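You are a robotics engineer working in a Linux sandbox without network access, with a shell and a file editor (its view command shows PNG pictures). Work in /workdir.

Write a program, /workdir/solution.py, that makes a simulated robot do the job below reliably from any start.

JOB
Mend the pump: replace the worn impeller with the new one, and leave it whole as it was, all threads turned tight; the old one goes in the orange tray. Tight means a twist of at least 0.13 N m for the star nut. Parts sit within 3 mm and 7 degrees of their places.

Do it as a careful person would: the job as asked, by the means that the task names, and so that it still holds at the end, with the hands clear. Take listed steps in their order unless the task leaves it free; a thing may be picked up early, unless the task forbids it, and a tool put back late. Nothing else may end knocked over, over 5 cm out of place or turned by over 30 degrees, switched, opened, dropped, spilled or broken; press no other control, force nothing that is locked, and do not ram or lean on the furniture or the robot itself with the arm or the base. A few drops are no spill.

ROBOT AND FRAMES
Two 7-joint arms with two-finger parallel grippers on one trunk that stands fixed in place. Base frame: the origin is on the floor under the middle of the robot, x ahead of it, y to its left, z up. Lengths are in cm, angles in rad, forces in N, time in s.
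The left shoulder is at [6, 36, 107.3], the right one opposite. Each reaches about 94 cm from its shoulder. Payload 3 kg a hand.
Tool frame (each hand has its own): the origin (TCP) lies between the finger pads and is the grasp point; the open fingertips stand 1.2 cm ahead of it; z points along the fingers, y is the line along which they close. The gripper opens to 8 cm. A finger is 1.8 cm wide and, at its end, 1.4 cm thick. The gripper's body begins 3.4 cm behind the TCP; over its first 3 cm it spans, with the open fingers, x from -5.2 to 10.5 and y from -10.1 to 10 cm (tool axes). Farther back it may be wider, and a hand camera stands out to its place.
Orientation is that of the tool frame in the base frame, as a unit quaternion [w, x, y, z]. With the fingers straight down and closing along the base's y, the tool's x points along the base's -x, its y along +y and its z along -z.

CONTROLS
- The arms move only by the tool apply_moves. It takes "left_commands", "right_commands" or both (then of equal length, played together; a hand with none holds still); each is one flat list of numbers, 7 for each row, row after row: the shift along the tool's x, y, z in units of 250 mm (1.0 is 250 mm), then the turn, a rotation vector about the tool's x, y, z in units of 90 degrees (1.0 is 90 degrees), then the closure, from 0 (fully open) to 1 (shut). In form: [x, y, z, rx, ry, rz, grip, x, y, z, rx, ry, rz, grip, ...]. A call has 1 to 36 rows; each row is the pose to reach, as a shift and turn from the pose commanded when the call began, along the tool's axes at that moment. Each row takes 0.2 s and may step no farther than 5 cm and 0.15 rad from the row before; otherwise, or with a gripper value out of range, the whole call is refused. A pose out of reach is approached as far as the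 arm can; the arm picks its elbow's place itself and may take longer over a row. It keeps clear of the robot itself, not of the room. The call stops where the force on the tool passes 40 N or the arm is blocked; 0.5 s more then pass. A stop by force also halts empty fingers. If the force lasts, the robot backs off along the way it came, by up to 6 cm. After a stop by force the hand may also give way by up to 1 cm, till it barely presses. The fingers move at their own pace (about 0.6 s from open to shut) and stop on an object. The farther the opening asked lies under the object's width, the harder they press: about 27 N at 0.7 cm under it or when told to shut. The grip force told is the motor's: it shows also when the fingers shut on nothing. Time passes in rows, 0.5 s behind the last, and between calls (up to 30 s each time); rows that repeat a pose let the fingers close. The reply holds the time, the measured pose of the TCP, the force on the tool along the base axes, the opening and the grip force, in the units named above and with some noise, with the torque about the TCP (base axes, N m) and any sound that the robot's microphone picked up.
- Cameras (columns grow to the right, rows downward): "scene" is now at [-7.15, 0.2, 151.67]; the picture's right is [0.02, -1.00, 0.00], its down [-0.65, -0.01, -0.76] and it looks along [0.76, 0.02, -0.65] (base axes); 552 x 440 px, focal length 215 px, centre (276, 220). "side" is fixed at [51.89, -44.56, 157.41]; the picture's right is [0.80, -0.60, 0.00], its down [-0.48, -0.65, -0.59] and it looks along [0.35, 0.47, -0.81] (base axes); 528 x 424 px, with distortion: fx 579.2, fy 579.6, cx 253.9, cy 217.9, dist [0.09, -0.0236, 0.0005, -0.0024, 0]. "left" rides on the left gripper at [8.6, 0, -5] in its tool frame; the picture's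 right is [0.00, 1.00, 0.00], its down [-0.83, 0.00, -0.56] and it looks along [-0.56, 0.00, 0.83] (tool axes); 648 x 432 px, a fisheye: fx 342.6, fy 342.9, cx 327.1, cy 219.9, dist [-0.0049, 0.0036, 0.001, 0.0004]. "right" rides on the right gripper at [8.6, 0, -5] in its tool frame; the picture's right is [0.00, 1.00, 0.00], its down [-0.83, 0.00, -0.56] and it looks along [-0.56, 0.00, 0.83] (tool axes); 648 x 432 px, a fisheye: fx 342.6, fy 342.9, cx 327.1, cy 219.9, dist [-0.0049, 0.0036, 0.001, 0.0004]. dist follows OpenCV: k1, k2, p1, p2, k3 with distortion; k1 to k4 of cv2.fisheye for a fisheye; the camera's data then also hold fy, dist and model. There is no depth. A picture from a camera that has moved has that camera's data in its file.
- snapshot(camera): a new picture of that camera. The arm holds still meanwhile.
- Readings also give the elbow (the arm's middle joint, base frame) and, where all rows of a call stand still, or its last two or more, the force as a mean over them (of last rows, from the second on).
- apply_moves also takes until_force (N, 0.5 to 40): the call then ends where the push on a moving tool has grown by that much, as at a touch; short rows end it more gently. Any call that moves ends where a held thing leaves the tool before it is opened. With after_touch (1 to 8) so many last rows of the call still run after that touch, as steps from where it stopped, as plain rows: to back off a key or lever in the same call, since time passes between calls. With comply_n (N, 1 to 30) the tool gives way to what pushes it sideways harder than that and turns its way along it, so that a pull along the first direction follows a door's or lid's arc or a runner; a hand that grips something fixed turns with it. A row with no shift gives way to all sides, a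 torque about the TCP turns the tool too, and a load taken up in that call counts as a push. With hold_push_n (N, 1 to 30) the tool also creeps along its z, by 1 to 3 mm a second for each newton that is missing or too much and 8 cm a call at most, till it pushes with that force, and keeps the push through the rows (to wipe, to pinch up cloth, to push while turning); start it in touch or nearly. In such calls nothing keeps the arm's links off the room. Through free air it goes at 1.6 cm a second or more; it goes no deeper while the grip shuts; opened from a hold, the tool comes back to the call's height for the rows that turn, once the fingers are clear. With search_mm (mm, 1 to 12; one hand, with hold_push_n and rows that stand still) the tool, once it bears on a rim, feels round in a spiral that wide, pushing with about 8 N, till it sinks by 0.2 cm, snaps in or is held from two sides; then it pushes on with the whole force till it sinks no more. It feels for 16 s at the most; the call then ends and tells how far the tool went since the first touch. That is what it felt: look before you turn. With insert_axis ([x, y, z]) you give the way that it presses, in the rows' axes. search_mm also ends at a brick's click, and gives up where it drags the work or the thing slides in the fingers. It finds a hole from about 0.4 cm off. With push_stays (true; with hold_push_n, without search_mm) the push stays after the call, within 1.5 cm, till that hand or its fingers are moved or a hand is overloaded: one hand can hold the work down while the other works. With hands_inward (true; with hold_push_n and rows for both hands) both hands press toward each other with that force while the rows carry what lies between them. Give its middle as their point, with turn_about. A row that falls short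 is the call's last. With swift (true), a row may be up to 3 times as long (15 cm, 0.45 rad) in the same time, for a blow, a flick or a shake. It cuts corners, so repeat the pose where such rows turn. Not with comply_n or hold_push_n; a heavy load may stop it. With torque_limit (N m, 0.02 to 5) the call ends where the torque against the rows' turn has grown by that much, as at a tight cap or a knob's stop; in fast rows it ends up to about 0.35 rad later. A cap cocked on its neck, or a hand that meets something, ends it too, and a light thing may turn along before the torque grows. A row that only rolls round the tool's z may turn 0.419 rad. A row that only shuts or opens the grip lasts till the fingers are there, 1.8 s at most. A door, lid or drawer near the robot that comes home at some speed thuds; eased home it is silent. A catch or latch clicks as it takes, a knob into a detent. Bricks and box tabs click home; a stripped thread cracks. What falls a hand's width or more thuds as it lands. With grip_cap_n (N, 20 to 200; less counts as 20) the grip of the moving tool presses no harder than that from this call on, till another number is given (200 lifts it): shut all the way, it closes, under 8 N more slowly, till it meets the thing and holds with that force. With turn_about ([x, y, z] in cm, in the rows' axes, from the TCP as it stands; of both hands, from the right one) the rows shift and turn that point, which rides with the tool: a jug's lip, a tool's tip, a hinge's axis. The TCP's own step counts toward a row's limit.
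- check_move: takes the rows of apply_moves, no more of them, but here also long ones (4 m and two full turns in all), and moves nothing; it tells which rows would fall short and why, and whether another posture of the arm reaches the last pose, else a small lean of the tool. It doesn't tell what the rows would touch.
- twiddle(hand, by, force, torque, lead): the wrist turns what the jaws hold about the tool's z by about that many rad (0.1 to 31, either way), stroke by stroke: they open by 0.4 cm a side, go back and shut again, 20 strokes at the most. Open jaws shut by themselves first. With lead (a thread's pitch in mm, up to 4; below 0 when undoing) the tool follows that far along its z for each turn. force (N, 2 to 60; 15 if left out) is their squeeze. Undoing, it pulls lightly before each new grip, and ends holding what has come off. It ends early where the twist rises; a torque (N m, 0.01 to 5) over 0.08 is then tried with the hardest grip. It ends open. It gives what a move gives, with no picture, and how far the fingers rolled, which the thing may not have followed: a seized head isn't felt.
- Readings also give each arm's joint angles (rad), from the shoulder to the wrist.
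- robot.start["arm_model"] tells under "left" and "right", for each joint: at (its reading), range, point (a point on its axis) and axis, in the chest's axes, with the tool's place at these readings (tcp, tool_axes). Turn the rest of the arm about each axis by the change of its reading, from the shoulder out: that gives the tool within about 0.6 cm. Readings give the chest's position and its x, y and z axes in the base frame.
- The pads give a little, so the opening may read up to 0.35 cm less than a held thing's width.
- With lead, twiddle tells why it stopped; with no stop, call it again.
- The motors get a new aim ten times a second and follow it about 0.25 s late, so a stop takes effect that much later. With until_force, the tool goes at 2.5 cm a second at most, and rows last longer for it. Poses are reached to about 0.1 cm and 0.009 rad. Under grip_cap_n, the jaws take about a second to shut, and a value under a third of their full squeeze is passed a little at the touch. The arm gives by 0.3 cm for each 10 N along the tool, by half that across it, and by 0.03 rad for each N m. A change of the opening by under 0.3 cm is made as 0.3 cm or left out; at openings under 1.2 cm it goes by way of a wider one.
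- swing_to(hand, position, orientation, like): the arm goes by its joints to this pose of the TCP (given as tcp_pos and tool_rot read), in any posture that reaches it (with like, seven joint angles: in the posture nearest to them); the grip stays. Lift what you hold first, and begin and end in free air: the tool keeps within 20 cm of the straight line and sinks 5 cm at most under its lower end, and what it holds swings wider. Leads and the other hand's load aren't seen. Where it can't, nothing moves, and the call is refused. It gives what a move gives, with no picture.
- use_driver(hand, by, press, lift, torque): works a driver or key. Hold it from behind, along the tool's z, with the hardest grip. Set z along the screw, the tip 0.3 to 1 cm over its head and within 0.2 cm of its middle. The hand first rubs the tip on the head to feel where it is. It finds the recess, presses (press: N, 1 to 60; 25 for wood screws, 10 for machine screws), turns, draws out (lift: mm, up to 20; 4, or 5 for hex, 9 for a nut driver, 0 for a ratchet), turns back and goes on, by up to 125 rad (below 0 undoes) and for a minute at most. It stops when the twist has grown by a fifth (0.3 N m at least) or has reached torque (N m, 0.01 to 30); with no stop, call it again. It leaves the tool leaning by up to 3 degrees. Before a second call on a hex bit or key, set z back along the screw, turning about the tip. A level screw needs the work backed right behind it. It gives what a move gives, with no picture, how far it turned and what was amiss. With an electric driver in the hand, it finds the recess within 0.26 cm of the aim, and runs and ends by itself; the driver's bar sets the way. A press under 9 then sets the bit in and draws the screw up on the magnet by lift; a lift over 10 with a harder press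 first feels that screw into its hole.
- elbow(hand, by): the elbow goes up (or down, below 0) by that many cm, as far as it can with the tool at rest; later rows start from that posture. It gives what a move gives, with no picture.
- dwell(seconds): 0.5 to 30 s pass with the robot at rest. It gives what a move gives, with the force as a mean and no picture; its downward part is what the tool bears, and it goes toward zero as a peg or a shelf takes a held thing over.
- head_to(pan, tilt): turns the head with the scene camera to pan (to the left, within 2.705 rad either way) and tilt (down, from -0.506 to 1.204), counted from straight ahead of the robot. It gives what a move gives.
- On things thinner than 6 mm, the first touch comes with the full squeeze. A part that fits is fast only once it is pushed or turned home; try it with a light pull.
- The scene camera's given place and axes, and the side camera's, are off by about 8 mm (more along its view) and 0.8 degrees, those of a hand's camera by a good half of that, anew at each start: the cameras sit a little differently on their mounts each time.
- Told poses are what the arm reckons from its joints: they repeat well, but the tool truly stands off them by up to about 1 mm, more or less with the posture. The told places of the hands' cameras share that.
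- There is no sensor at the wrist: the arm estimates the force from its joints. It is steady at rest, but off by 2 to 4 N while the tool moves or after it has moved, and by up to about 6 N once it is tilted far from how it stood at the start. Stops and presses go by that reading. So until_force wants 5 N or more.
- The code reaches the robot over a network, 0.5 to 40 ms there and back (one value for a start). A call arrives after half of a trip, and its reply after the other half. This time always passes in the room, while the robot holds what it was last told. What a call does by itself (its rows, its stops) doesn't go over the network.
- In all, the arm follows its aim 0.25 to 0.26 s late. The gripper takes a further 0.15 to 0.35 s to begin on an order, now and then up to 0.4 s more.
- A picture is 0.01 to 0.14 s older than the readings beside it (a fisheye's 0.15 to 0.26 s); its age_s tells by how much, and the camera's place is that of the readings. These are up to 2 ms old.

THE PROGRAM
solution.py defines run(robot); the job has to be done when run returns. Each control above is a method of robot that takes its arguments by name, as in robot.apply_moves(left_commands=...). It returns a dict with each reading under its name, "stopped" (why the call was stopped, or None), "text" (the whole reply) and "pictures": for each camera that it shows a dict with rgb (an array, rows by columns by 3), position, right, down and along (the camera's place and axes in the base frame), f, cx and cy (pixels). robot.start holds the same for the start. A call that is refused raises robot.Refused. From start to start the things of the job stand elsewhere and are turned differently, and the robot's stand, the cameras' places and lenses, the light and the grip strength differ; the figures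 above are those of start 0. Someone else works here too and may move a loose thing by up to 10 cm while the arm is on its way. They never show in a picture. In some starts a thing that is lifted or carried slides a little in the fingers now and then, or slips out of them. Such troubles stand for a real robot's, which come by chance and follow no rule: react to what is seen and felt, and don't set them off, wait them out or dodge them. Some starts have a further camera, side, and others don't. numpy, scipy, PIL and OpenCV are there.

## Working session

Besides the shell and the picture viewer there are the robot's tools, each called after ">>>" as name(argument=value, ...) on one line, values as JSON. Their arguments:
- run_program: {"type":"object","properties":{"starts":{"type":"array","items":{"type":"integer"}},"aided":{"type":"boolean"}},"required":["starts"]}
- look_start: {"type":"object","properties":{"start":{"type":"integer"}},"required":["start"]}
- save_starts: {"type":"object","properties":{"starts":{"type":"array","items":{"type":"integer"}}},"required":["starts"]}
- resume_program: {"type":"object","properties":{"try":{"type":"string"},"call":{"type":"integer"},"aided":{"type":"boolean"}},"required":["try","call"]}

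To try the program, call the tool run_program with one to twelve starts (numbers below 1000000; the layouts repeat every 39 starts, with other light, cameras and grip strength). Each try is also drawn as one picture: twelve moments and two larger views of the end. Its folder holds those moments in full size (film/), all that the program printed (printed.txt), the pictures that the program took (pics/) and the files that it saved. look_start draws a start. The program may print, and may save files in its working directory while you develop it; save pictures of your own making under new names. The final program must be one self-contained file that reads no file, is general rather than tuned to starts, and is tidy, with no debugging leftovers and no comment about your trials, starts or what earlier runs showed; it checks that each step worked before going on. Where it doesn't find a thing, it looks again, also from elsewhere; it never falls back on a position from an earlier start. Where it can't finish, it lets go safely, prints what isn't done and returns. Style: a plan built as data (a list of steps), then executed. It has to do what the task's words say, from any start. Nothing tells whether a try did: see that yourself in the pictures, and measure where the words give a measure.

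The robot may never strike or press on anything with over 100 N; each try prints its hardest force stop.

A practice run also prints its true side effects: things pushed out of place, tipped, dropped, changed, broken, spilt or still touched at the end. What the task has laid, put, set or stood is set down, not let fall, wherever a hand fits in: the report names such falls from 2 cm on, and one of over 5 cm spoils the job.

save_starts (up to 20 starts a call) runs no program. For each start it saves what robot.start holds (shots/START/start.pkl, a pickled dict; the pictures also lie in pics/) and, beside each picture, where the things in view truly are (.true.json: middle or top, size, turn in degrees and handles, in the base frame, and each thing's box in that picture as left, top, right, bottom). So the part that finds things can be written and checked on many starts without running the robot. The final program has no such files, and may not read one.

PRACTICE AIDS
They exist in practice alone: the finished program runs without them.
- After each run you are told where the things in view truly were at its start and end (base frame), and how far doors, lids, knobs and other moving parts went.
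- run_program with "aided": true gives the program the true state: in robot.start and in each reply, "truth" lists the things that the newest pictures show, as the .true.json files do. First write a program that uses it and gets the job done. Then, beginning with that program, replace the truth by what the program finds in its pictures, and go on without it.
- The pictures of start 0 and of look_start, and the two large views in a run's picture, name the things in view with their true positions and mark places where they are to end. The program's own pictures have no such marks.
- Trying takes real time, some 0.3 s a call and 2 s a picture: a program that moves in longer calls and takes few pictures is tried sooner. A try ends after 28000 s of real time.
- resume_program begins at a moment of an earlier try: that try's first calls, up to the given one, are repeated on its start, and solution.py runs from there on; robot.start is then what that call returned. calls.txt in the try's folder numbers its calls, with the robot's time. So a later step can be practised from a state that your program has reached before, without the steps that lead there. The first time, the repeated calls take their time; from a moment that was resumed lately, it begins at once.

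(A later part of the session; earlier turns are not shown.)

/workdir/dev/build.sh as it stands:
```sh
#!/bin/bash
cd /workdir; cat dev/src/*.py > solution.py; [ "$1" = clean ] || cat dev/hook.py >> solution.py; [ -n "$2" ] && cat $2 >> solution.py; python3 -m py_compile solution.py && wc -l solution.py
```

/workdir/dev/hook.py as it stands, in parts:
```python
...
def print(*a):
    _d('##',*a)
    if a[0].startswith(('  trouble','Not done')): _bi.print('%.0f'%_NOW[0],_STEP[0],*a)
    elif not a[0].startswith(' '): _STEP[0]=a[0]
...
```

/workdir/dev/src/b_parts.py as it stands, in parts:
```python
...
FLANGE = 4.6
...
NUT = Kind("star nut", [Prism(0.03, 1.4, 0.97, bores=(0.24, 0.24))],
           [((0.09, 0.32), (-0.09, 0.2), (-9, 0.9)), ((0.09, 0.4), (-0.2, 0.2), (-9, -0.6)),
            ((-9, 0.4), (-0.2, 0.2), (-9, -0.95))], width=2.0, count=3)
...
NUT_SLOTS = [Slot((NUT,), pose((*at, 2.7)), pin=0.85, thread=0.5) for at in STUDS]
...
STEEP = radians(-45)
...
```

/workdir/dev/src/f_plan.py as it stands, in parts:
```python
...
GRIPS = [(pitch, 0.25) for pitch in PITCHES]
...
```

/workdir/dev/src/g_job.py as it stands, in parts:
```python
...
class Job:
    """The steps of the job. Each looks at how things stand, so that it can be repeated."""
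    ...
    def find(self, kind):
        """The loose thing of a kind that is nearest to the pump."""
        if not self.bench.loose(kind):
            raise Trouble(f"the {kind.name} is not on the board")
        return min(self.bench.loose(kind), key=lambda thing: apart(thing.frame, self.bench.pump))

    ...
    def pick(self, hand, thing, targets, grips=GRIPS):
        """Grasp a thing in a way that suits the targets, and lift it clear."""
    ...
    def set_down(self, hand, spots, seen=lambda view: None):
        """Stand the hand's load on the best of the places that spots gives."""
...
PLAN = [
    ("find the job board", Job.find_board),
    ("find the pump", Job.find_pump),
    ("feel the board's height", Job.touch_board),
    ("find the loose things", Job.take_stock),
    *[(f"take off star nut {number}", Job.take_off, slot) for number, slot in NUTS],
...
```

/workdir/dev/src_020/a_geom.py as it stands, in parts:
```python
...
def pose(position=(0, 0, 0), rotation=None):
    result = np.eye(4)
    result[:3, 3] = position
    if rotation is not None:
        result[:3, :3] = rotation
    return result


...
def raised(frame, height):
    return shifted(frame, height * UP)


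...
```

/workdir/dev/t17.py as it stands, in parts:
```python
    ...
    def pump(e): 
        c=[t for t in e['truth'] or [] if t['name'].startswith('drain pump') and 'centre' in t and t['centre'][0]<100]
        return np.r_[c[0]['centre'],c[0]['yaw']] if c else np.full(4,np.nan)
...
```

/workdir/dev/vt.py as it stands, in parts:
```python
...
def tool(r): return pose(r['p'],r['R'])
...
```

```bash
cd /workdir; export OMP_NUM_THREADS=1 OPENBLAS_NUM_THREADS=1; (timeout 570 python3 dev/t10.py $(seq 0 2 38) > /tmp/t10_0.txt 2>&1 & timeout 570 python3 dev/t10.py $(seq 1 2 38) > /tmp/t10_1.txt 2>&1; wait); cat /tmp/t10_[01].txt | grep -v '^\[' | sort -n | sed 's/\[[^]]*\] //g' | cut -c1-175 | awk 'NR%3==1 || /NONE|RELAY|UNREACH|Error/'; cat /tmp/t10_[01].txt | grep -c "|"
```

```text
0 -100/0>-30 -30/0>-30 -20/11>-20 -0/0>-0 -20/0>-20 T R-0/11>10/11 | -0/0>-0 -20/0>-20 -10/0>-10 -30/0>30 -20/0>-30 -20/11>-20 8s
3 -100/0>-20 -30/0>-20 -10/22>-30 -0/11>-0 -20/11>10 T -0/11>-20/22 | -20/11>0 10/11>-20 -0/11>-0 -20/0>30 -10/0>-30 -10/22>-10 9s
6 -100/0>-50 -30/0>-20 -20/0>-20 -0/0>-0 -20/0>-20 T -0/11>-20/22 | -10/0>-0 -20/0>-20 -10/0>-10 -40/0>30 -10/0>-30 -30/0>-20 8s
9 -100/0>-50 -30/0>-10 -10/0>-10 -0/0>-0 -10/0>-20 T -0/11>-30/11 | -30/0>0 -20/0>-20 -0/0>-0 -40/0>30 -10/0>-30 -20/0>-20 6s
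12 -100/0>-20 -30/0>-20 -10/22>-20 -0/11>-0 -20/11>-10 T -120/-22>150/-33 | -30/11>-0 10/11>-20 -10/11>-10 -20/0>30 -20/0>-30 -20/22>-10 10s
15 -100/0>-50 -30/0>-10 -10/0>-20 -0/0>-0 -10/0>-10 T -0/11>-20/11 | -20/0>-0 -10/0>-10 -0/0>-0 -40/0>30 -10/0>-30 -30/0>-20 10s
18 -100/0>-30 -30/0>-30 -20/11>-30 -0/0>-0 -20/0>-20 T -120/-22>150/-44 | -40/27>-50 -20/0>-20 -20/0>-20 -30/0>30 -30/0>-30 -30/22>-10 11s
21 -100/0>-30 -30/0>-30 -20/11>-20 -0/0>-0 -20/0>-20 T -60/22>-30/33 | -30/0>0 -20/0>-20 -10/0>-10 -30/0>30 -20/0>-30 -20/22>-10 10s
24 -100/0>-50 -30/0>-20 -20/0>-20 -0/0>-0 -20/0>-20 T -0/11>-40/22 | -30/0>0 -10/0>-20 -10/0>-10 -40/0>30 -10/0>-30 -30/0>-20 9s
27 -100/0>-20 -30/0>-10 -10/11>-10 -0/0>-0 -10/0>-10 T -0/11>-30/22 | -30/0>0 -10/0>-10 -0/0>-0 -20/0>30 -10/0>-30 -10/11>-10 7s
30 -100/0>-20 -30/0>-20 -20/11>-20 -0/0>-0 -20/0>-20 T R-0/11>10/11 | -60/0>0 -20/0>-20 -20/0>-20 -20/0>30 -20/0>-30 -20/22>-10 11s
33 -100/0>-20 -30/0>-10 -10/11>-30 -0/0>-0 -10/0>-10 T -0/11>-20/22 | -20/0>-0 -10/0>-10 -0/0>-0 -20/0>30 -10/0>-30 -10/11>-10 8s
36 -100/0>-50 -30/0>-20 -20/11>-20 -0/0>-0 -20/0>-20 T -110/-22>160/-33 | -20/0>-0 -20/0>-20 -10/0>-10 -40/0>30 -20/0>-30 -20/11>-20 6s
39
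```

```bash
cd /workdir; cat > dev/x2.py <<'E'


def _strand(job):
    bench, hand = job.bench, job.left
    k=int(abs(job.robot.start['left_tcp_pos'][0])*100)
    S=[(-1.2,5.7),(1.6,5.4),(-7.5,2.4),(-7.6,-1.0),(-2.0,5.8)]; S=S[k%5:]+S[:k%5]
    nut=job.find(NUT)
    spots=[raised(bench.pump@pose((*s,0)),-FLANGE) for s in S]
    job.pick(hand,nut,spots,[(STEEP,0.25)])
    t=job.set_down(hand,lambda:spots); _bi.print('stranded at',(t.frame[:2,3]-bench.pump[:2,3]).round(1))
_pk0=Job.pick
def _pick(self,hand,thing,targets,grips=GRIPS):
    _pk0(self,hand,thing,targets,grips); _bi.print('%.0f picked'%_NOW[0],hand.side,'cramped' if grips is not GRIPS else '','lean %.0f'%math.degrees(math.acos(min(1,-hand.tool[2,2]))))
Job.pick=_pick
PLAN[:]=PLAN[:5]+[('strand',_strand),('put on nut',Job.put_on,NUT_SLOTS[0])]
E
dev/build.sh dev dev/x2.py
```

```text
1602 solution.py
```

>>> run_program(starts=[0,1,3,25,41,44], aided=true)

```text
start 0: the program ran to its end; ended at 291 s after 125 calls; force stops 0; side effects: none; picture: runs/026_start0/film.png
truly, at the start (base frame, cm): new impeller middle [79.4, 12.8, 76.1], turned -102.0 degrees; pump housing middle [76.5, 1.0, 82.0], turned -90.0 degrees; impeller keeper middle [77.0, 1.0, 82.4], turned -90.0 degrees; star nut middle [81.2, 1.0, 83.1], turned -90.0 degrees; star nut middle [74.6, 4.4, 83.1], turned -90.0 degrees; star nut middle [74.6, -2.5, 83.1], turned -90.0 degrees; pump scrap top [81.5, -18.5, 75.5], turned -90.0 degrees; drain pump motor middle [77.1, 1.0, 79.2], turned -90.0 degrees; orange tray middle [81.5, -18.5, 76.3], turned -90.0 degrees; pump job board middle [74.5, 1.0, 75.5], turned -90.0 degrees
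truly, at the end (base frame, cm): new impeller middle [79.4, 12.8, 76.1], turned -102.0 degrees; pump housing middle [76.5, 0.9, 82.0], turned -90.0 degrees; impeller keeper middle [77.0, 0.9, 82.4], turned -90.0 degrees; star nut middle [81.2, 0.9, 83.1], turned -90.0 degrees; star nut middle [74.6, 4.4, 83.1], turned -90.0 degrees; star nut middle [74.6, -2.5, 83.6], turned -128.0 degrees; pump scrap top [81.5, -18.5, 75.5], turned -90.0 degrees
175 picked left  lean 0
204 picked left cramped lean 45
stranded at [-7.5  2.2]
240 picked left cramped lean 45
266 picked left  lean 0
end t=291 real=529 cpu=33 rss=192

start 1: the program ran to its end; ended at 284 s after 121 calls; force stops 0; side effects: none; picture: runs/026_start1/film.png
truly, at the start (base frame, cm): new impeller middle [67.6, -1.9, 76.1], turned 120.0 degrees; pump housing middle [76.5, 16.0, 82.0], turned -90.0 degrees; impeller keeper middle [77.0, 16.0, 82.4], turned -90.0 degrees; star nut middle [81.2, 16.0, 83.1], turned -90.0 degrees; star nut middle [74.6, 19.4, 83.1], turned -90.0 degrees; star nut middle [74.6, 12.5, 83.1], turned -90.0 degrees; pump scrap top [83.2, 3.1, 75.5], turned -97.0 degrees; drain pump motor middle [77.1, 16.0, 79.2], turned -90.0 degrees
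truly, at the end (base frame, cm): new impeller middle [67.6, -1.9, 76.1], turned 120.0 degrees; pump housing middle [76.5, 16.0, 82.0], turned -90.0 degrees; impeller keeper middle [77.0, 16.0, 82.4], turned -90.0 degrees; star nut middle [81.2, 15.9, 83.1], turned -90.0 degrees; star nut middle [74.6, 19.4, 83.1], turned -90.0 degrees; star nut middle [74.6, 12.5, 83.6], turned -51.0 degrees; pump scrap top [83.2, 3.1, 75.5], turned -97.0 degrees
177 picked left  lean 0
206 picked left cramped lean 45
stranded at [-1.2  5.7]
231 picked left cramped lean 45
262 picked left  lean 0
end t=284 real=494 cpu=31 rss=203

start 3: the program ran to its end; ended at 288 s after 124 calls; force stops 0; side effects: none; picture: runs/026_start3/film.png
truly, at the start (base frame, cm): new impeller middle [68.7, 10.6, 76.1], turned -138.0 degrees; pump housing middle [81.5, 11.0, 82.0], turned -90.0 degrees; impeller keeper middle [82.0, 11.0, 82.4], turned -90.0 degrees; star nut middle [86.2, 11.0, 83.1], turned -90.0 degrees; star nut middle [79.6, 14.4, 83.1], turned -90.0 degrees; star nut middle [79.6, 7.5, 83.1], turned -90.0 degrees; pump scrap top [85.8, -1.5, 75.5], turned -67.0 degrees
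truly, at the end (base frame, cm): new impeller middle [68.7, 10.6, 76.1], turned -138.0 degrees; pump housing middle [81.5, 10.9, 82.0], turned -90.0 degrees; impeller keeper middle [82.0, 10.9, 82.4], turned -90.0 degrees; star nut middle [86.2, 10.9, 83.1], turned -90.0 degrees; star nut middle [79.6, 14.4, 83.1], turned -90.0 degrees; star nut middle [79.6, 7.5, 83.6], turned -33.0 degrees; pump scrap top [85.8, -1.5, 75.5], turned -67.0 degrees
178 picked left  lean 0
206 picked left cramped lean 45
stranded at [-7.5  2.4]
238 picked left cramped lean 45
265 picked left  lean 0
end t=288 real=502 cpu=30 rss=192

start 25: the program ran to its end; ended at 290 s after 123 calls; force stops 0; side effects: none; picture: runs/026_start25/film.png
truly, at the start (base frame, cm): new impeller middle [69.8, -6.1, 76.1], turned 142.0 degrees; pump housing middle [81.5, 11.0, 82.0], turned -90.0 degrees; star nut middle [86.2, 11.0, 83.1], turned -90.0 degrees; star nut middle [79.6, 14.4, 83.1], turned -90.0 degrees; star nut middle [79.6, 7.5, 83.1], turned -90.0 degrees; pump scrap top [86.5, -8.5, 75.5], turned -90.0 degrees; drain pump motor middle [82.1, 11.0, 79.2], turned -90.0 degrees; pump job board middle [79.5, 11.0, 75.5], turned -90.0 degrees; orange tray middle [86.5, -8.5, 76.3], turned -90.0 degrees
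truly, at the end (base frame, cm): new impeller middle [69.8, -6.1, 76.1], turned 142.0 degrees; pump housing middle [81.5, 10.9, 82.0], turned -90.0 degrees; star nut middle [86.2, 10.9, 83.1], turned -90.0 degrees; star nut middle [79.6, 14.4, 83.1], turned -90.0 degrees; star nut middle [79.5, 7.5, 83.6], turned -40.0 degrees; pump scrap top [86.5, -8.5, 75.5], turned -90.0 degrees
183 picked left  lean 0
211 picked left cramped lean 45
stranded at [-7.5 -1. ]
243 picked left cramped lean 45
268 picked left  lean 0
end t=290 real=528 cpu=40 rss=207

start 41: the program ran to its end; ended at 284 s after 122 calls; force stops 0; side effects: none; picture: runs/026_start41/film.png
truly, at the start (base frame, cm): new impeller middle [67.3, -1.2, 76.1], turned -179.0 degrees; pump housing middle [76.5, 11.0, 82.0], turned -90.0 degrees; star nut middle [81.2, 11.0, 83.1], turned -90.0 degrees; star nut middle [74.6, 14.4, 83.1], turned -90.0 degrees; star nut middle [74.6, 7.5, 83.1], turned -90.0 degrees; pump scrap top [81.7, -4.3, 75.5], turned -55.0 degrees; drain pump motor middle [77.1, 11.0, 79.2], turned -90.0 degrees; pump job board middle [74.5, 11.0, 75.5], turned -90.0 degrees; orange tray middle [81.7, -4.3, 76.3], turned -55.0 degrees
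truly, at the end (base frame, cm): new impeller middle [67.3, -1.2, 76.1], turned -179.0 degrees; pump housing middle [76.5, 10.9, 82.0], turned -90.0 degrees; star nut middle [81.2, 10.9, 83.1], turned -90.0 degrees; star nut middle [74.6, 14.4, 83.1], turned -90.0 degrees; star nut middle [74.6, 7.5, 83.6], turned -51.0 degrees; pump scrap top [81.7, -4.3, 75.5], turned -55.0 degrees
176 picked left  lean 0
205 picked left cramped lean 45
stranded at [-2.1  5.8]
230 picked left cramped lean 45
262 picked left  lean 0
end t=284 real=487 cpu=31 rss=206

start 44: the program ran to its end; ended at 293 s after 124 calls; force stops 0; side effects: none; picture: runs/026_start44/film.png
truly, at the start (base frame, cm): new impeller middle [68.6, 12.3, 76.1], turned -88.0 degrees; pump housing middle [81.5, 21.0, 82.0], turned -90.0 degrees; star nut middle [86.2, 21.0, 83.1], turned -90.0 degrees; star nut middle [79.6, 24.4, 83.1], turned -90.0 degrees; star nut middle [79.6, 17.6, 83.1], turned -90.0 degrees; pump scrap top [87.3, 6.3, 75.5], turned -127.0 degrees
truly, at the end (base frame, cm): new impeller middle [68.6, 12.3, 76.1], turned -88.0 degrees; pump housing middle [81.5, 21.0, 82.0], turned -90.0 degrees; star nut middle [86.2, 21.0, 83.1], turned -90.0 degrees; star nut middle [79.6, 24.4, 83.1], turned -90.0 degrees; star nut middle [79.6, 17.5, 83.6], turned -70.0 degrees; pump scrap top [87.3, 6.3, 75.5], turned -127.0 degrees
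181 picked left  lean 0
210 picked left cramped lean 45
stranded at [-1.1  5.7]
237 picked left cramped lean 45
269 picked left  lean 0
end t=293 real=500 cpu=33 rss=206
```

```bash
cd /workdir; dev/build.sh; cp -r dev/src dev/src_027
```

```text
1587 solution.py
```

>>> run_program(starts=[213,220,222,223,224,225,226,227,228,229,230,231])

```text
start 213: the program ran to its end; ended at 1731 s after 865 calls; force stops 0; side effects: none; picture: runs/027_start213/film.png
truly, at the start (base frame, cm): new impeller middle [71.6, -18.8, 76.1], turned -134.0 degrees; pump housing middle [76.5, 1.0, 82.0], turned -90.0 degrees; star nut middle [81.2, 1.0, 83.1], turned -90.0 degrees; star nut middle [74.6, 4.4, 83.1], turned -90.0 degrees; star nut middle [74.6, -2.4, 83.1], turned -90.0 degrees; pump scrap top [83.0, -14.0, 75.5], turned 132.0 degrees
truly, at the end (base frame, cm): new impeller middle [77.1, 0.9, 80.7], turned -156.0 degrees; pump housing middle [76.7, 0.8, 82.0], turned -91.0 degrees; impeller keeper middle [77.1, 0.9, 82.4], turned -94.0 degrees; star nut middle [74.8, 4.3, 83.1], turned -105.0 degrees; star nut middle [81.3, 0.8, 83.1], turned -74.0 degrees; star nut middle [74.7, -2.5, 83.1], turned 50.0 degrees; worn impeller middle [81.4, -12.5, 76.5], turned -179.0 degrees; pump scrap top [83.1, -14.1, 75.5], turned 132.0 degrees
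672 press on the keeper   trouble: the keeper does not go on
762 press on the keeper   trouble: the keeper does not go on
847 press on the keeper   trouble: the keeper does not go on
end t=1730 real=4314 cpu=147 rss=205

start 220: the program ran to its end; ended at 1317 s after 551 calls; force stops 0; side effects: none; picture: runs/027_start220/film.png
truly, at the start (base frame, cm): new impeller middle [69.8, -6.1, 76.1], turned 142.0 degrees; pump housing middle [81.5, 11.0, 82.0], turned -90.0 degrees; star nut middle [86.2, 11.0, 83.1], turned -90.0 degrees; star nut middle [79.6, 14.4, 83.1], turned -90.0 degrees; star nut middle [79.6, 7.5, 83.1], turned -90.0 degrees; pump scrap top [86.5, -8.5, 75.5], turned -90.0 degrees
truly, at the end (base frame, cm): new impeller middle [82.0, 11.0, 80.7], turned 175.0 degrees; pump housing middle [81.5, 11.0, 82.0], turned -91.0 degrees; impeller keeper middle [82.0, 11.0, 82.4], turned -93.0 degrees; star nut middle [86.2, 10.9, 83.1], turned 166.0 degrees; star nut middle [79.6, 14.5, 83.1], turned -52.0 degrees; star nut middle [79.5, 7.6, 83.1], turned -122.0 degrees; worn impeller middle [86.3, -8.3, 76.5], turned -89.0 degrees; pump scrap top [86.5, -8.5, 75.5], turned -90.0 degrees
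735 screw on star nut 1   trouble: the hand has no way to get there
751 screw on star nut 1   trouble: the hand has no way to get there
767 screw on star nut 1   trouble: the hand has no way to get there
end t=1317 real=2726 cpu=146 rss=205

start 222: the program ran to its end; ended at 1227 s after 532 calls; force stops 0; side effects: none; picture: runs/027_start222/film.png
truly, at the start (base frame, cm): new impeller middle [68.9, -2.0, 76.1], turned 130.0 degrees; pump housing middle [81.5, 16.0, 82.0], turned -90.0 degrees; star nut middle [86.2, 16.0, 83.1], turned -90.0 degrees; star nut middle [79.6, 19.4, 83.1], turned -90.0 degrees; star nut middle [79.6, 12.5, 83.1], turned -90.0 degrees; pump scrap top [86.3, 3.1, 75.5], turned -101.0 degrees; orange tray middle [86.3, 3.1, 76.3], turned -101.0 degrees; drain pump motor middle [82.1, 16.0, 79.2], turned -90.0 degrees
truly, at the end (base frame, cm): new impeller middle [82.0, 15.9, 80.7], turned 160.0 degrees; pump housing middle [81.5, 15.9, 82.0], turned -91.0 degrees; impeller keeper middle [82.0, 15.9, 82.4], turned -85.0 degrees; star nut middle [86.2, 15.8, 83.1], turned -142.0 degrees; star nut middle [79.6, 19.4, 83.1], turned 67.0 degrees; star nut middle [79.6, 12.5, 83.1], turned 74.0 degrees; worn impeller middle [85.2, 3.3, 76.5], turned -108.0 degrees; pump scrap top [86.3, 3.0, 75.5], turned -101.0 degrees
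end t=1226 real=2832 cpu=114 rss=195

start 223: the program ran to its end; ended at 1204 s after 496 calls; force stops 0; side effects: none; picture: runs/027_start223/film.png
truly, at the start (base frame, cm): new impeller middle [71.9, 13.1, 76.1], turned -99.0 degrees; pump housing middle [76.5, 1.0, 82.0], turned -90.0 degrees; impeller keeper middle [77.0, 1.0, 82.4], turned -90.0 degrees; star nut middle [81.2, 1.0, 83.1], turned -90.0 degrees; star nut middle [74.6, 4.4, 83.1], turned -90.0 degrees; star nut middle [74.6, -2.5, 83.1], turned -90.0 degrees; pump scrap top [80.8, -15.3, 75.5], turned -108.0 degrees; orange tray middle [80.8, -15.3, 76.3], turned -108.0 degrees; drain pump motor middle [77.1, 1.0, 79.2], turned -90.0 degrees; pump job board middle [74.5, 1.0, 75.5], turned -90.0 degrees
truly, at the end (base frame, cm): new impeller middle [76.9, 0.9, 80.7], turned -80.0 degrees; pump housing middle [76.5, 0.8, 82.0], turned -90.0 degrees; impeller keeper middle [77.0, 0.9, 82.4], turned -161.0 degrees; star nut middle [81.2, 0.9, 83.1], turned -115.0 degrees; star nut middle [74.6, 4.3, 83.1], turned -51.0 degrees; star nut middle [74.5, -2.6, 83.1], turned 45.0 degrees; worn impeller middle [79.1, -14.5, 76.5], turned 171.0 degrees; pump scrap top [80.8, -15.4, 75.5], turned -108.0 degrees
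end t=1204 real=2623 cpu=120 rss=206

start 224: the program ran to its end; ended at 1160 s after 486 calls; force stops 0; side effects: none; picture: runs/027_start224/film.png
truly, at the start (base frame, cm): new impeller middle [65.2, -5.3, 76.1], turned -117.0 degrees; pump housing middle [76.5, 11.0, 82.0], turned -90.0 degrees; star nut middle [81.2, 11.0, 83.1], turned -90.0 degrees; star nut middle [74.6, 14.4, 83.1], turned -90.0 degrees; star nut middle [74.6, 7.5, 83.1], turned -90.0 degrees; pump scrap top [81.5, -8.5, 75.5], turned -90.0 degrees
truly, at the end (base frame, cm): new impeller middle [77.0, 11.0, 80.7], turned -78.0 degrees; pump housing middle [76.6, 11.0, 82.0], turned -91.0 degrees; impeller keeper middle [77.0, 11.0, 82.4], turned -95.0 degrees; star nut middle [81.2, 10.9, 83.1], turned -33.0 degrees; star nut middle [74.6, 14.5, 83.1], turned -70.0 degrees; star nut middle [74.5, 7.6, 83.1], turned 51.0 degrees; worn impeller middle [80.1, -6.2, 76.5], turned -130.0 degrees; pump scrap top [81.5, -8.5, 75.5], turned -90.0 degrees
end t=1160 real=2572 cpu=114 rss=205

start 225: the program ran to its end; ended at 1283 s after 540 calls; force stops 0; side effects: none; picture: runs/027_start225/film.png
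truly, at the start (base frame, cm): new impeller middle [76.7, 10.5, 76.1], turned -58.0 degrees; pump housing middle [76.5, 1.0, 82.0], turned -90.0 degrees; star nut middle [81.2, 1.0, 83.1], turned -90.0 degrees; star nut middle [74.6, 4.4, 83.1], turned -90.0 degrees; star nut middle [74.6, -2.5, 83.1], turned -90.0 degrees; pump scrap top [81.5, -18.5, 75.5], turned -90.0 degrees
truly, at the end (base frame, cm): new impeller middle [77.1, 0.9, 80.7], turned 1.0 degrees; pump housing middle [76.6, 0.8, 82.0], turned -91.0 degrees; impeller keeper middle [77.0, 0.9, 82.4], turned -91.0 degrees; star nut middle [74.7, 4.3, 83.1], turned 156.0 degrees; star nut middle [81.2, 0.8, 83.1], turned -43.0 degrees; star nut middle [74.6, -2.5, 83.1], turned 68.0 degrees; worn impeller middle [81.6, -18.7, 76.5], turned -80.0 degrees; pump scrap top [81.5, -18.6, 75.5], turned -90.0 degrees
end t=1282 real=2732 cpu=121 rss=196

start 226: the program ran to its end; ended at 1215 s after 512 calls; force stops 0; side effects: none; picture: runs/027_start226/film.png
truly, at the start (base frame, cm): new impeller middle [68.6, -2.2, 76.1], turned 15.0 degrees; pump housing middle [76.5, 16.0, 82.0], turned -90.0 degrees; impeller keeper middle [77.0, 16.0, 82.4], turned -90.0 degrees; star nut middle [81.2, 16.0, 83.1], turned -90.0 degrees; star nut middle [74.6, 19.4, 83.1], turned -90.0 degrees; star nut middle [74.6, 12.5, 83.1], turned -90.0 degrees; pump scrap top [84.2, 4.3, 75.5], turned 83.0 degrees
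truly, at the end (base frame, cm): new impeller middle [76.9, 15.9, 80.7], turned 48.0 degrees; pump housing middle [76.4, 15.9, 82.0], turned -91.0 degrees; impeller keeper middle [76.9, 15.9, 82.4], turned -94.0 degrees; star nut middle [81.1, 15.9, 83.1], turned -38.0 degrees; star nut middle [74.6, 19.4, 83.1], turned -176.0 degrees; star nut middle [74.5, 12.5, 83.1], turned 66.0 degrees; worn impeller middle [83.2, 6.6, 76.5], turned -111.0 degrees; pump scrap top [84.1, 4.2, 75.5], turned 83.0 degrees
end t=1215 real=2647 cpu=113 rss=194

start 227: the program ran to its end; ended at 1167 s after 489 calls; force stops 0; side effects: none; picture: runs/027_start227/film.png
truly, at the start (base frame, cm): new impeller middle [71.0, 2.6, 76.1], turned 25.0 degrees; pump housing middle [76.5, 11.0, 82.0], turned -90.0 degrees; impeller keeper middle [77.0, 11.0, 82.4], turned -90.0 degrees; star nut middle [81.2, 11.0, 83.1], turned -90.0 degrees; star nut middle [74.6, 14.4, 83.1], turned -90.0 degrees; star nut middle [74.6, 7.5, 83.1], turned -90.0 degrees; pump scrap top [83.7, -2.0, 75.5], turned 161.0 degrees; drain pump motor middle [77.1, 11.0, 79.2], turned -90.0 degrees; pump job board middle [74.5, 11.0, 75.5], turned -90.0 degrees; orange tray middle [83.7, -2.0, 76.3], turned 161.0 degrees
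truly, at the end (base frame, cm): new impeller middle [77.1, 10.9, 80.7], turned 25.0 degrees; pump housing middle [76.7, 11.0, 82.0], turned -91.0 degrees; impeller keeper middle [77.1, 10.9, 82.4], turned -93.0 degrees; star nut middle [81.3, 10.9, 83.1], turned -64.0 degrees; star nut middle [74.7, 14.4, 83.1], turned -63.0 degrees; star nut middle [74.6, 7.5, 83.1], turned 51.0 degrees; worn impeller middle [81.5, -1.3, 76.5], turned -41.0 degrees; pump scrap top [83.8, -2.0, 75.5], turned 161.0 degrees
end t=1168 real=2447 cpu=115 rss=203

start 228: the program ran to its end; ended at 1181 s after 486 calls; force stops 0; side effects: none; picture: runs/027_start228/film.png
truly, at the start (base frame, cm): new impeller middle [69.3, 8.8, 76.1], turned 119.0 degrees; pump housing middle [81.5, 16.0, 82.0], turned -90.0 degrees; impeller keeper middle [82.0, 16.0, 82.4], turned -90.0 degrees; star nut middle [86.2, 16.0, 83.1], turned -90.0 degrees; star nut middle [79.6, 19.4, 83.1], turned -90.0 degrees; star nut middle [79.6, 12.5, 83.1], turned -90.0 degrees; pump scrap top [85.7, -0.1, 75.5], turned 158.0 degrees; drain pump motor middle [82.1, 16.0, 79.2], turned -90.0 degrees; pump job board middle [79.5, 16.0, 75.5], turned -90.0 degrees
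truly, at the end (base frame, cm): new impeller middle [82.0, 15.9, 80.7], turned 140.0 degrees; pump housing middle [81.5, 15.9, 82.0], turned -91.0 degrees; impeller keeper middle [82.0, 15.9, 82.4], turned -85.0 degrees; star nut middle [86.2, 15.9, 83.1], turned -136.0 degrees; star nut middle [79.6, 19.4, 83.1], turned -110.0 degrees; star nut middle [79.6, 12.5, 83.1], turned 83.0 degrees; worn impeller middle [83.4, 0.7, 76.5], turned -110.0 degrees; pump scrap top [85.7, -0.2, 75.5], turned 158.0 degrees
end t=1181 real=2698 cpu=117 rss=196

start 229: the program ran to its end; ended at 1298 s after 565 calls; force stops 0; side effects: none; picture: runs/027_start229/film.png
truly, at the start (base frame, cm): new impeller middle [72.1, -7.1, 76.1], turned -18.0 degrees; pump housing middle [76.5, 11.0, 82.0], turned -90.0 degrees; star nut middle [81.2, 11.0, 83.1], turned -90.0 degrees; star nut middle [74.6, 14.4, 83.1], turned -90.0 degrees; star nut middle [74.6, 7.5, 83.1], turned -90.0 degrees; pump scrap top [81.5, -8.5, 75.5], turned -90.0 degrees; orange tray middle [81.5, -8.5, 76.3], turned -90.0 degrees; drain pump motor middle [77.1, 11.0, 79.2], turned -90.0 degrees; pump job board middle [74.5, 11.0, 75.5], turned -90.0 degrees
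truly, at the end (base frame, cm): new impeller middle [77.1, 11.0, 80.7], turned 22.0 degrees; pump housing middle [76.7, 11.0, 82.0], turned -91.0 degrees; impeller keeper middle [77.1, 11.0, 82.4], turned 150.0 degrees; star nut middle [81.3, 10.9, 83.1], turned -77.0 degrees; star nut middle [74.7, 14.4, 83.1], turned -111.0 degrees; star nut middle [74.7, 7.6, 83.1], turned 36.0 degrees; worn impeller middle [80.2, -6.1, 76.5], turned -129.0 degrees; pump scrap top [81.6, -8.5, 75.5], turned -90.0 degrees
303 take off star nut 2   trouble: the star nut has slipped out of the fingers
492 pull off the keeper   trouble: the keeper has slipped out of the fingers
562 press on the keeper   trouble: the keeper is not as it should be
580 press on the keeper   trouble: the fingers missed the keeper
599 press on the keeper   trouble: the fingers missed the keeper
690 press on the keeper   trouble: the keeper does not go on
694 press on the keeper   trouble: the keeper has slipped out of the fingers
end t=1298 real=2747 cpu=122 rss=204

start 230: the program ran to its end; ended at 1417 s after 651 calls; force stops 0; side effects: none; picture: runs/027_start230/film.png
truly, at the start (base frame, cm): new impeller middle [68.2, -11.0, 76.1], turned 39.0 degrees; pump housing middle [76.5, 1.0, 82.0], turned -90.0 degrees; star nut middle [81.2, 1.0, 83.1], turned -90.0 degrees; star nut middle [74.6, 4.4, 83.1], turned -90.0 degrees; star nut middle [74.6, -2.5, 83.1], turned -90.0 degrees; pump scrap top [81.5, -18.5, 75.5], turned -90.0 degrees; drain pump motor middle [77.1, 1.0, 79.2], turned -90.0 degrees; orange tray middle [81.5, -18.5, 76.3], turned -90.0 degrees; pump job board middle [74.5, 1.0, 75.5], turned -90.0 degrees
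truly, at the end (base frame, cm): new impeller middle [77.0, 0.9, 80.7], turned 50.0 degrees; pump housing middle [76.5, 0.8, 82.0], turned -91.0 degrees; impeller keeper middle [77.0, 0.9, 82.4], turned -105.0 degrees; star nut middle [74.6, 4.3, 83.1], turned -124.0 degrees; star nut middle [81.2, 0.8, 83.1], turned -167.0 degrees; star nut middle [74.6, -2.5, 83.1], turned 53.0 degrees; worn impeller middle [81.8, -18.6, 76.5], turned -80.0 degrees; pump scrap top [81.5, -18.6, 75.5], turned -90.0 degrees
876 screw on star nut 2   trouble: the star nut is not as it should be
end t=1417 real=3157 cpu=121 rss=204

start 231: the program ran to its end; ended at 645 s after 259 calls; force stops 6, the hardest at 56 N; side effects: pump body was pushed out of place; pump impeller is still touched; pump keeper is still touched; picture: runs/027_start231/film.png
truly, at the start (base frame, cm): new impeller middle [68.5, 17.2, 76.1], turned -24.0 degrees; pump housing middle [76.5, 6.0, 82.0], turned -90.0 degrees; impeller keeper middle [77.0, 6.0, 82.4], turned -90.0 degrees; star nut middle [81.2, 6.0, 83.1], turned -90.0 degrees; star nut middle [74.6, 9.4, 83.1], turned -90.0 degrees; star nut middle [74.6, 2.5, 83.1], turned -90.0 degrees; pump scrap top [81.5, -13.5, 75.5], turned -90.0 degrees; orange tray middle [81.5, -13.5, 76.3], turned -90.0 degrees; drain pump motor middle [77.1, 6.0, 79.2], turned -90.0 degrees; pump job board middle [74.5, 6.0, 75.5], turned -90.0 degrees
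truly, at the end (base frame, cm): new impeller middle [70.4, 16.8, 80.7], turned -3.0 degrees; pump housing middle [68.0, 30.2, 77.4], turned -90.0 degrees; impeller keeper middle [70.3, 16.8, 82.4], turned -94.0 degrees; star nut middle [73.0, 24.2, 75.8], turned -30.0 degrees; star nut middle [63.8, 12.2, 75.8], turned -108.0 degrees; star nut middle [74.3, 19.7, 75.8], turned 35.0 degrees; worn impeller middle [79.8, -11.2, 76.5], turned -180.0 degrees; pump scrap top [81.5, -13.6, 75.5], turned -90.0 degrees; drain pump motor middle [70.4, 16.8, 79.2], turned -91.0 degrees; pump job board middle [74.5, 5.9, 75.5], turned -90.0 degrees; orange tray middle [81.5, -13.6, 76.3], turned -90.0 degrees; drain pump leaflet middle [101.0, -0.7, 87.3], turned -89.0 degrees
623 press on the keeper   trouble: the pump does not look as it should
636 press on the keeper   trouble: the left hand was stopped: stopped in row 3 (left hand): the force on the tool passed its limit at 44 N (the readings are from after the stop); the commanded pose is now the measured one
638 press on the keeper   trouble: the left hand was stopped: stopped in row 6 (left hand): the force on the tool passed its limit at 40 N (the readings are from after the stop); the commanded pose is now the measured one
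640 press on the keeper   trouble: the left hand was stopped: stopped in row 5 (left hand): the force on the tool passed its limit at 53 N (the readings are from after the stop); the commanded pose is now the measured one
641 press on the keeper   trouble: the left hand was stopped: stopped in row 5 (left hand): the force on the tool passed its limit at 56 N (the readings are from after the stop); the commanded pose is now the measured one
643 press on the keeper   trouble: the left hand was stopped: stopped in row 5 (left hand): the force on the tool passed its limit at 56 N (the readings are from after the stop); the commanded pose is now the measured one
643 press on the keeper Not done: press on the keeper; put on the housing; screw on star nut 1; screw on star nut 2; screw on star nut 3; go over star nut 1 again; go over star nut 2 again; go over star nut 3 again; check the work
645 press on the keeper   trouble: the left hand was stopped: stopped in row 5 (left hand): the force on the tool passed its limit at 52 N (the readings are from after the stop); the commanded pose is now the measured one
end t=645 real=1464 cpu=62 rss=206
```

```bash
cd /workdir; ls; ls dev; wc -l dev/src/*.py; ls runs | tail -15
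```

```text
__pycache__
dev
pics
runs
shots
solution.py
start0
build.sh
cal.pkl
dims.py
e1.py
e10.py
e11.py
e2.py
e3.py
e4.py
e4b.py
e5.py
e6.py
e7.py
e9.py
ed.py
f.sh
handview.py
hook.py
layouts.pkl
lib.py
mont.py
o.png
recs.py
rp.py
src
src_017
src_018
src_020
src_027
src_old
summ.py
t1.py
t10.py
t11.py
t12.py
t13.py
t14.py
t15.py
t16.py
t17.py
t18.py
t19.py
t2.py
t20.py
t21.py
t22.py
t23.py
t24.py
t25.py
t26.py
t27.py
t28.py
t29.py
t3.py
t30.py
t31.py
t31b.py
t4.py
t5.py
t6.py
t7.py
t8.py
t9.py
tints.pkl
tq.py
tq2.py
tr.py
v.png
v2.png
vt.py
x1.py
x2.py
  199 dev/src/a_geom.py
  126 dev/src/b_parts.py
  296 dev/src/c_view.py
  198 dev/src/d_bench.py
  127 dev/src/e_hand.py
  102 dev/src/f_plan.py
  477 dev/src/g_job.py
 1525 total
026_start3
026_start41
026_start44
027_start213
027_start220
027_start222
027_start223
027_start224
027_start225
027_start226
027_start227
027_start228
027_start229
027_start230
027_start231
```

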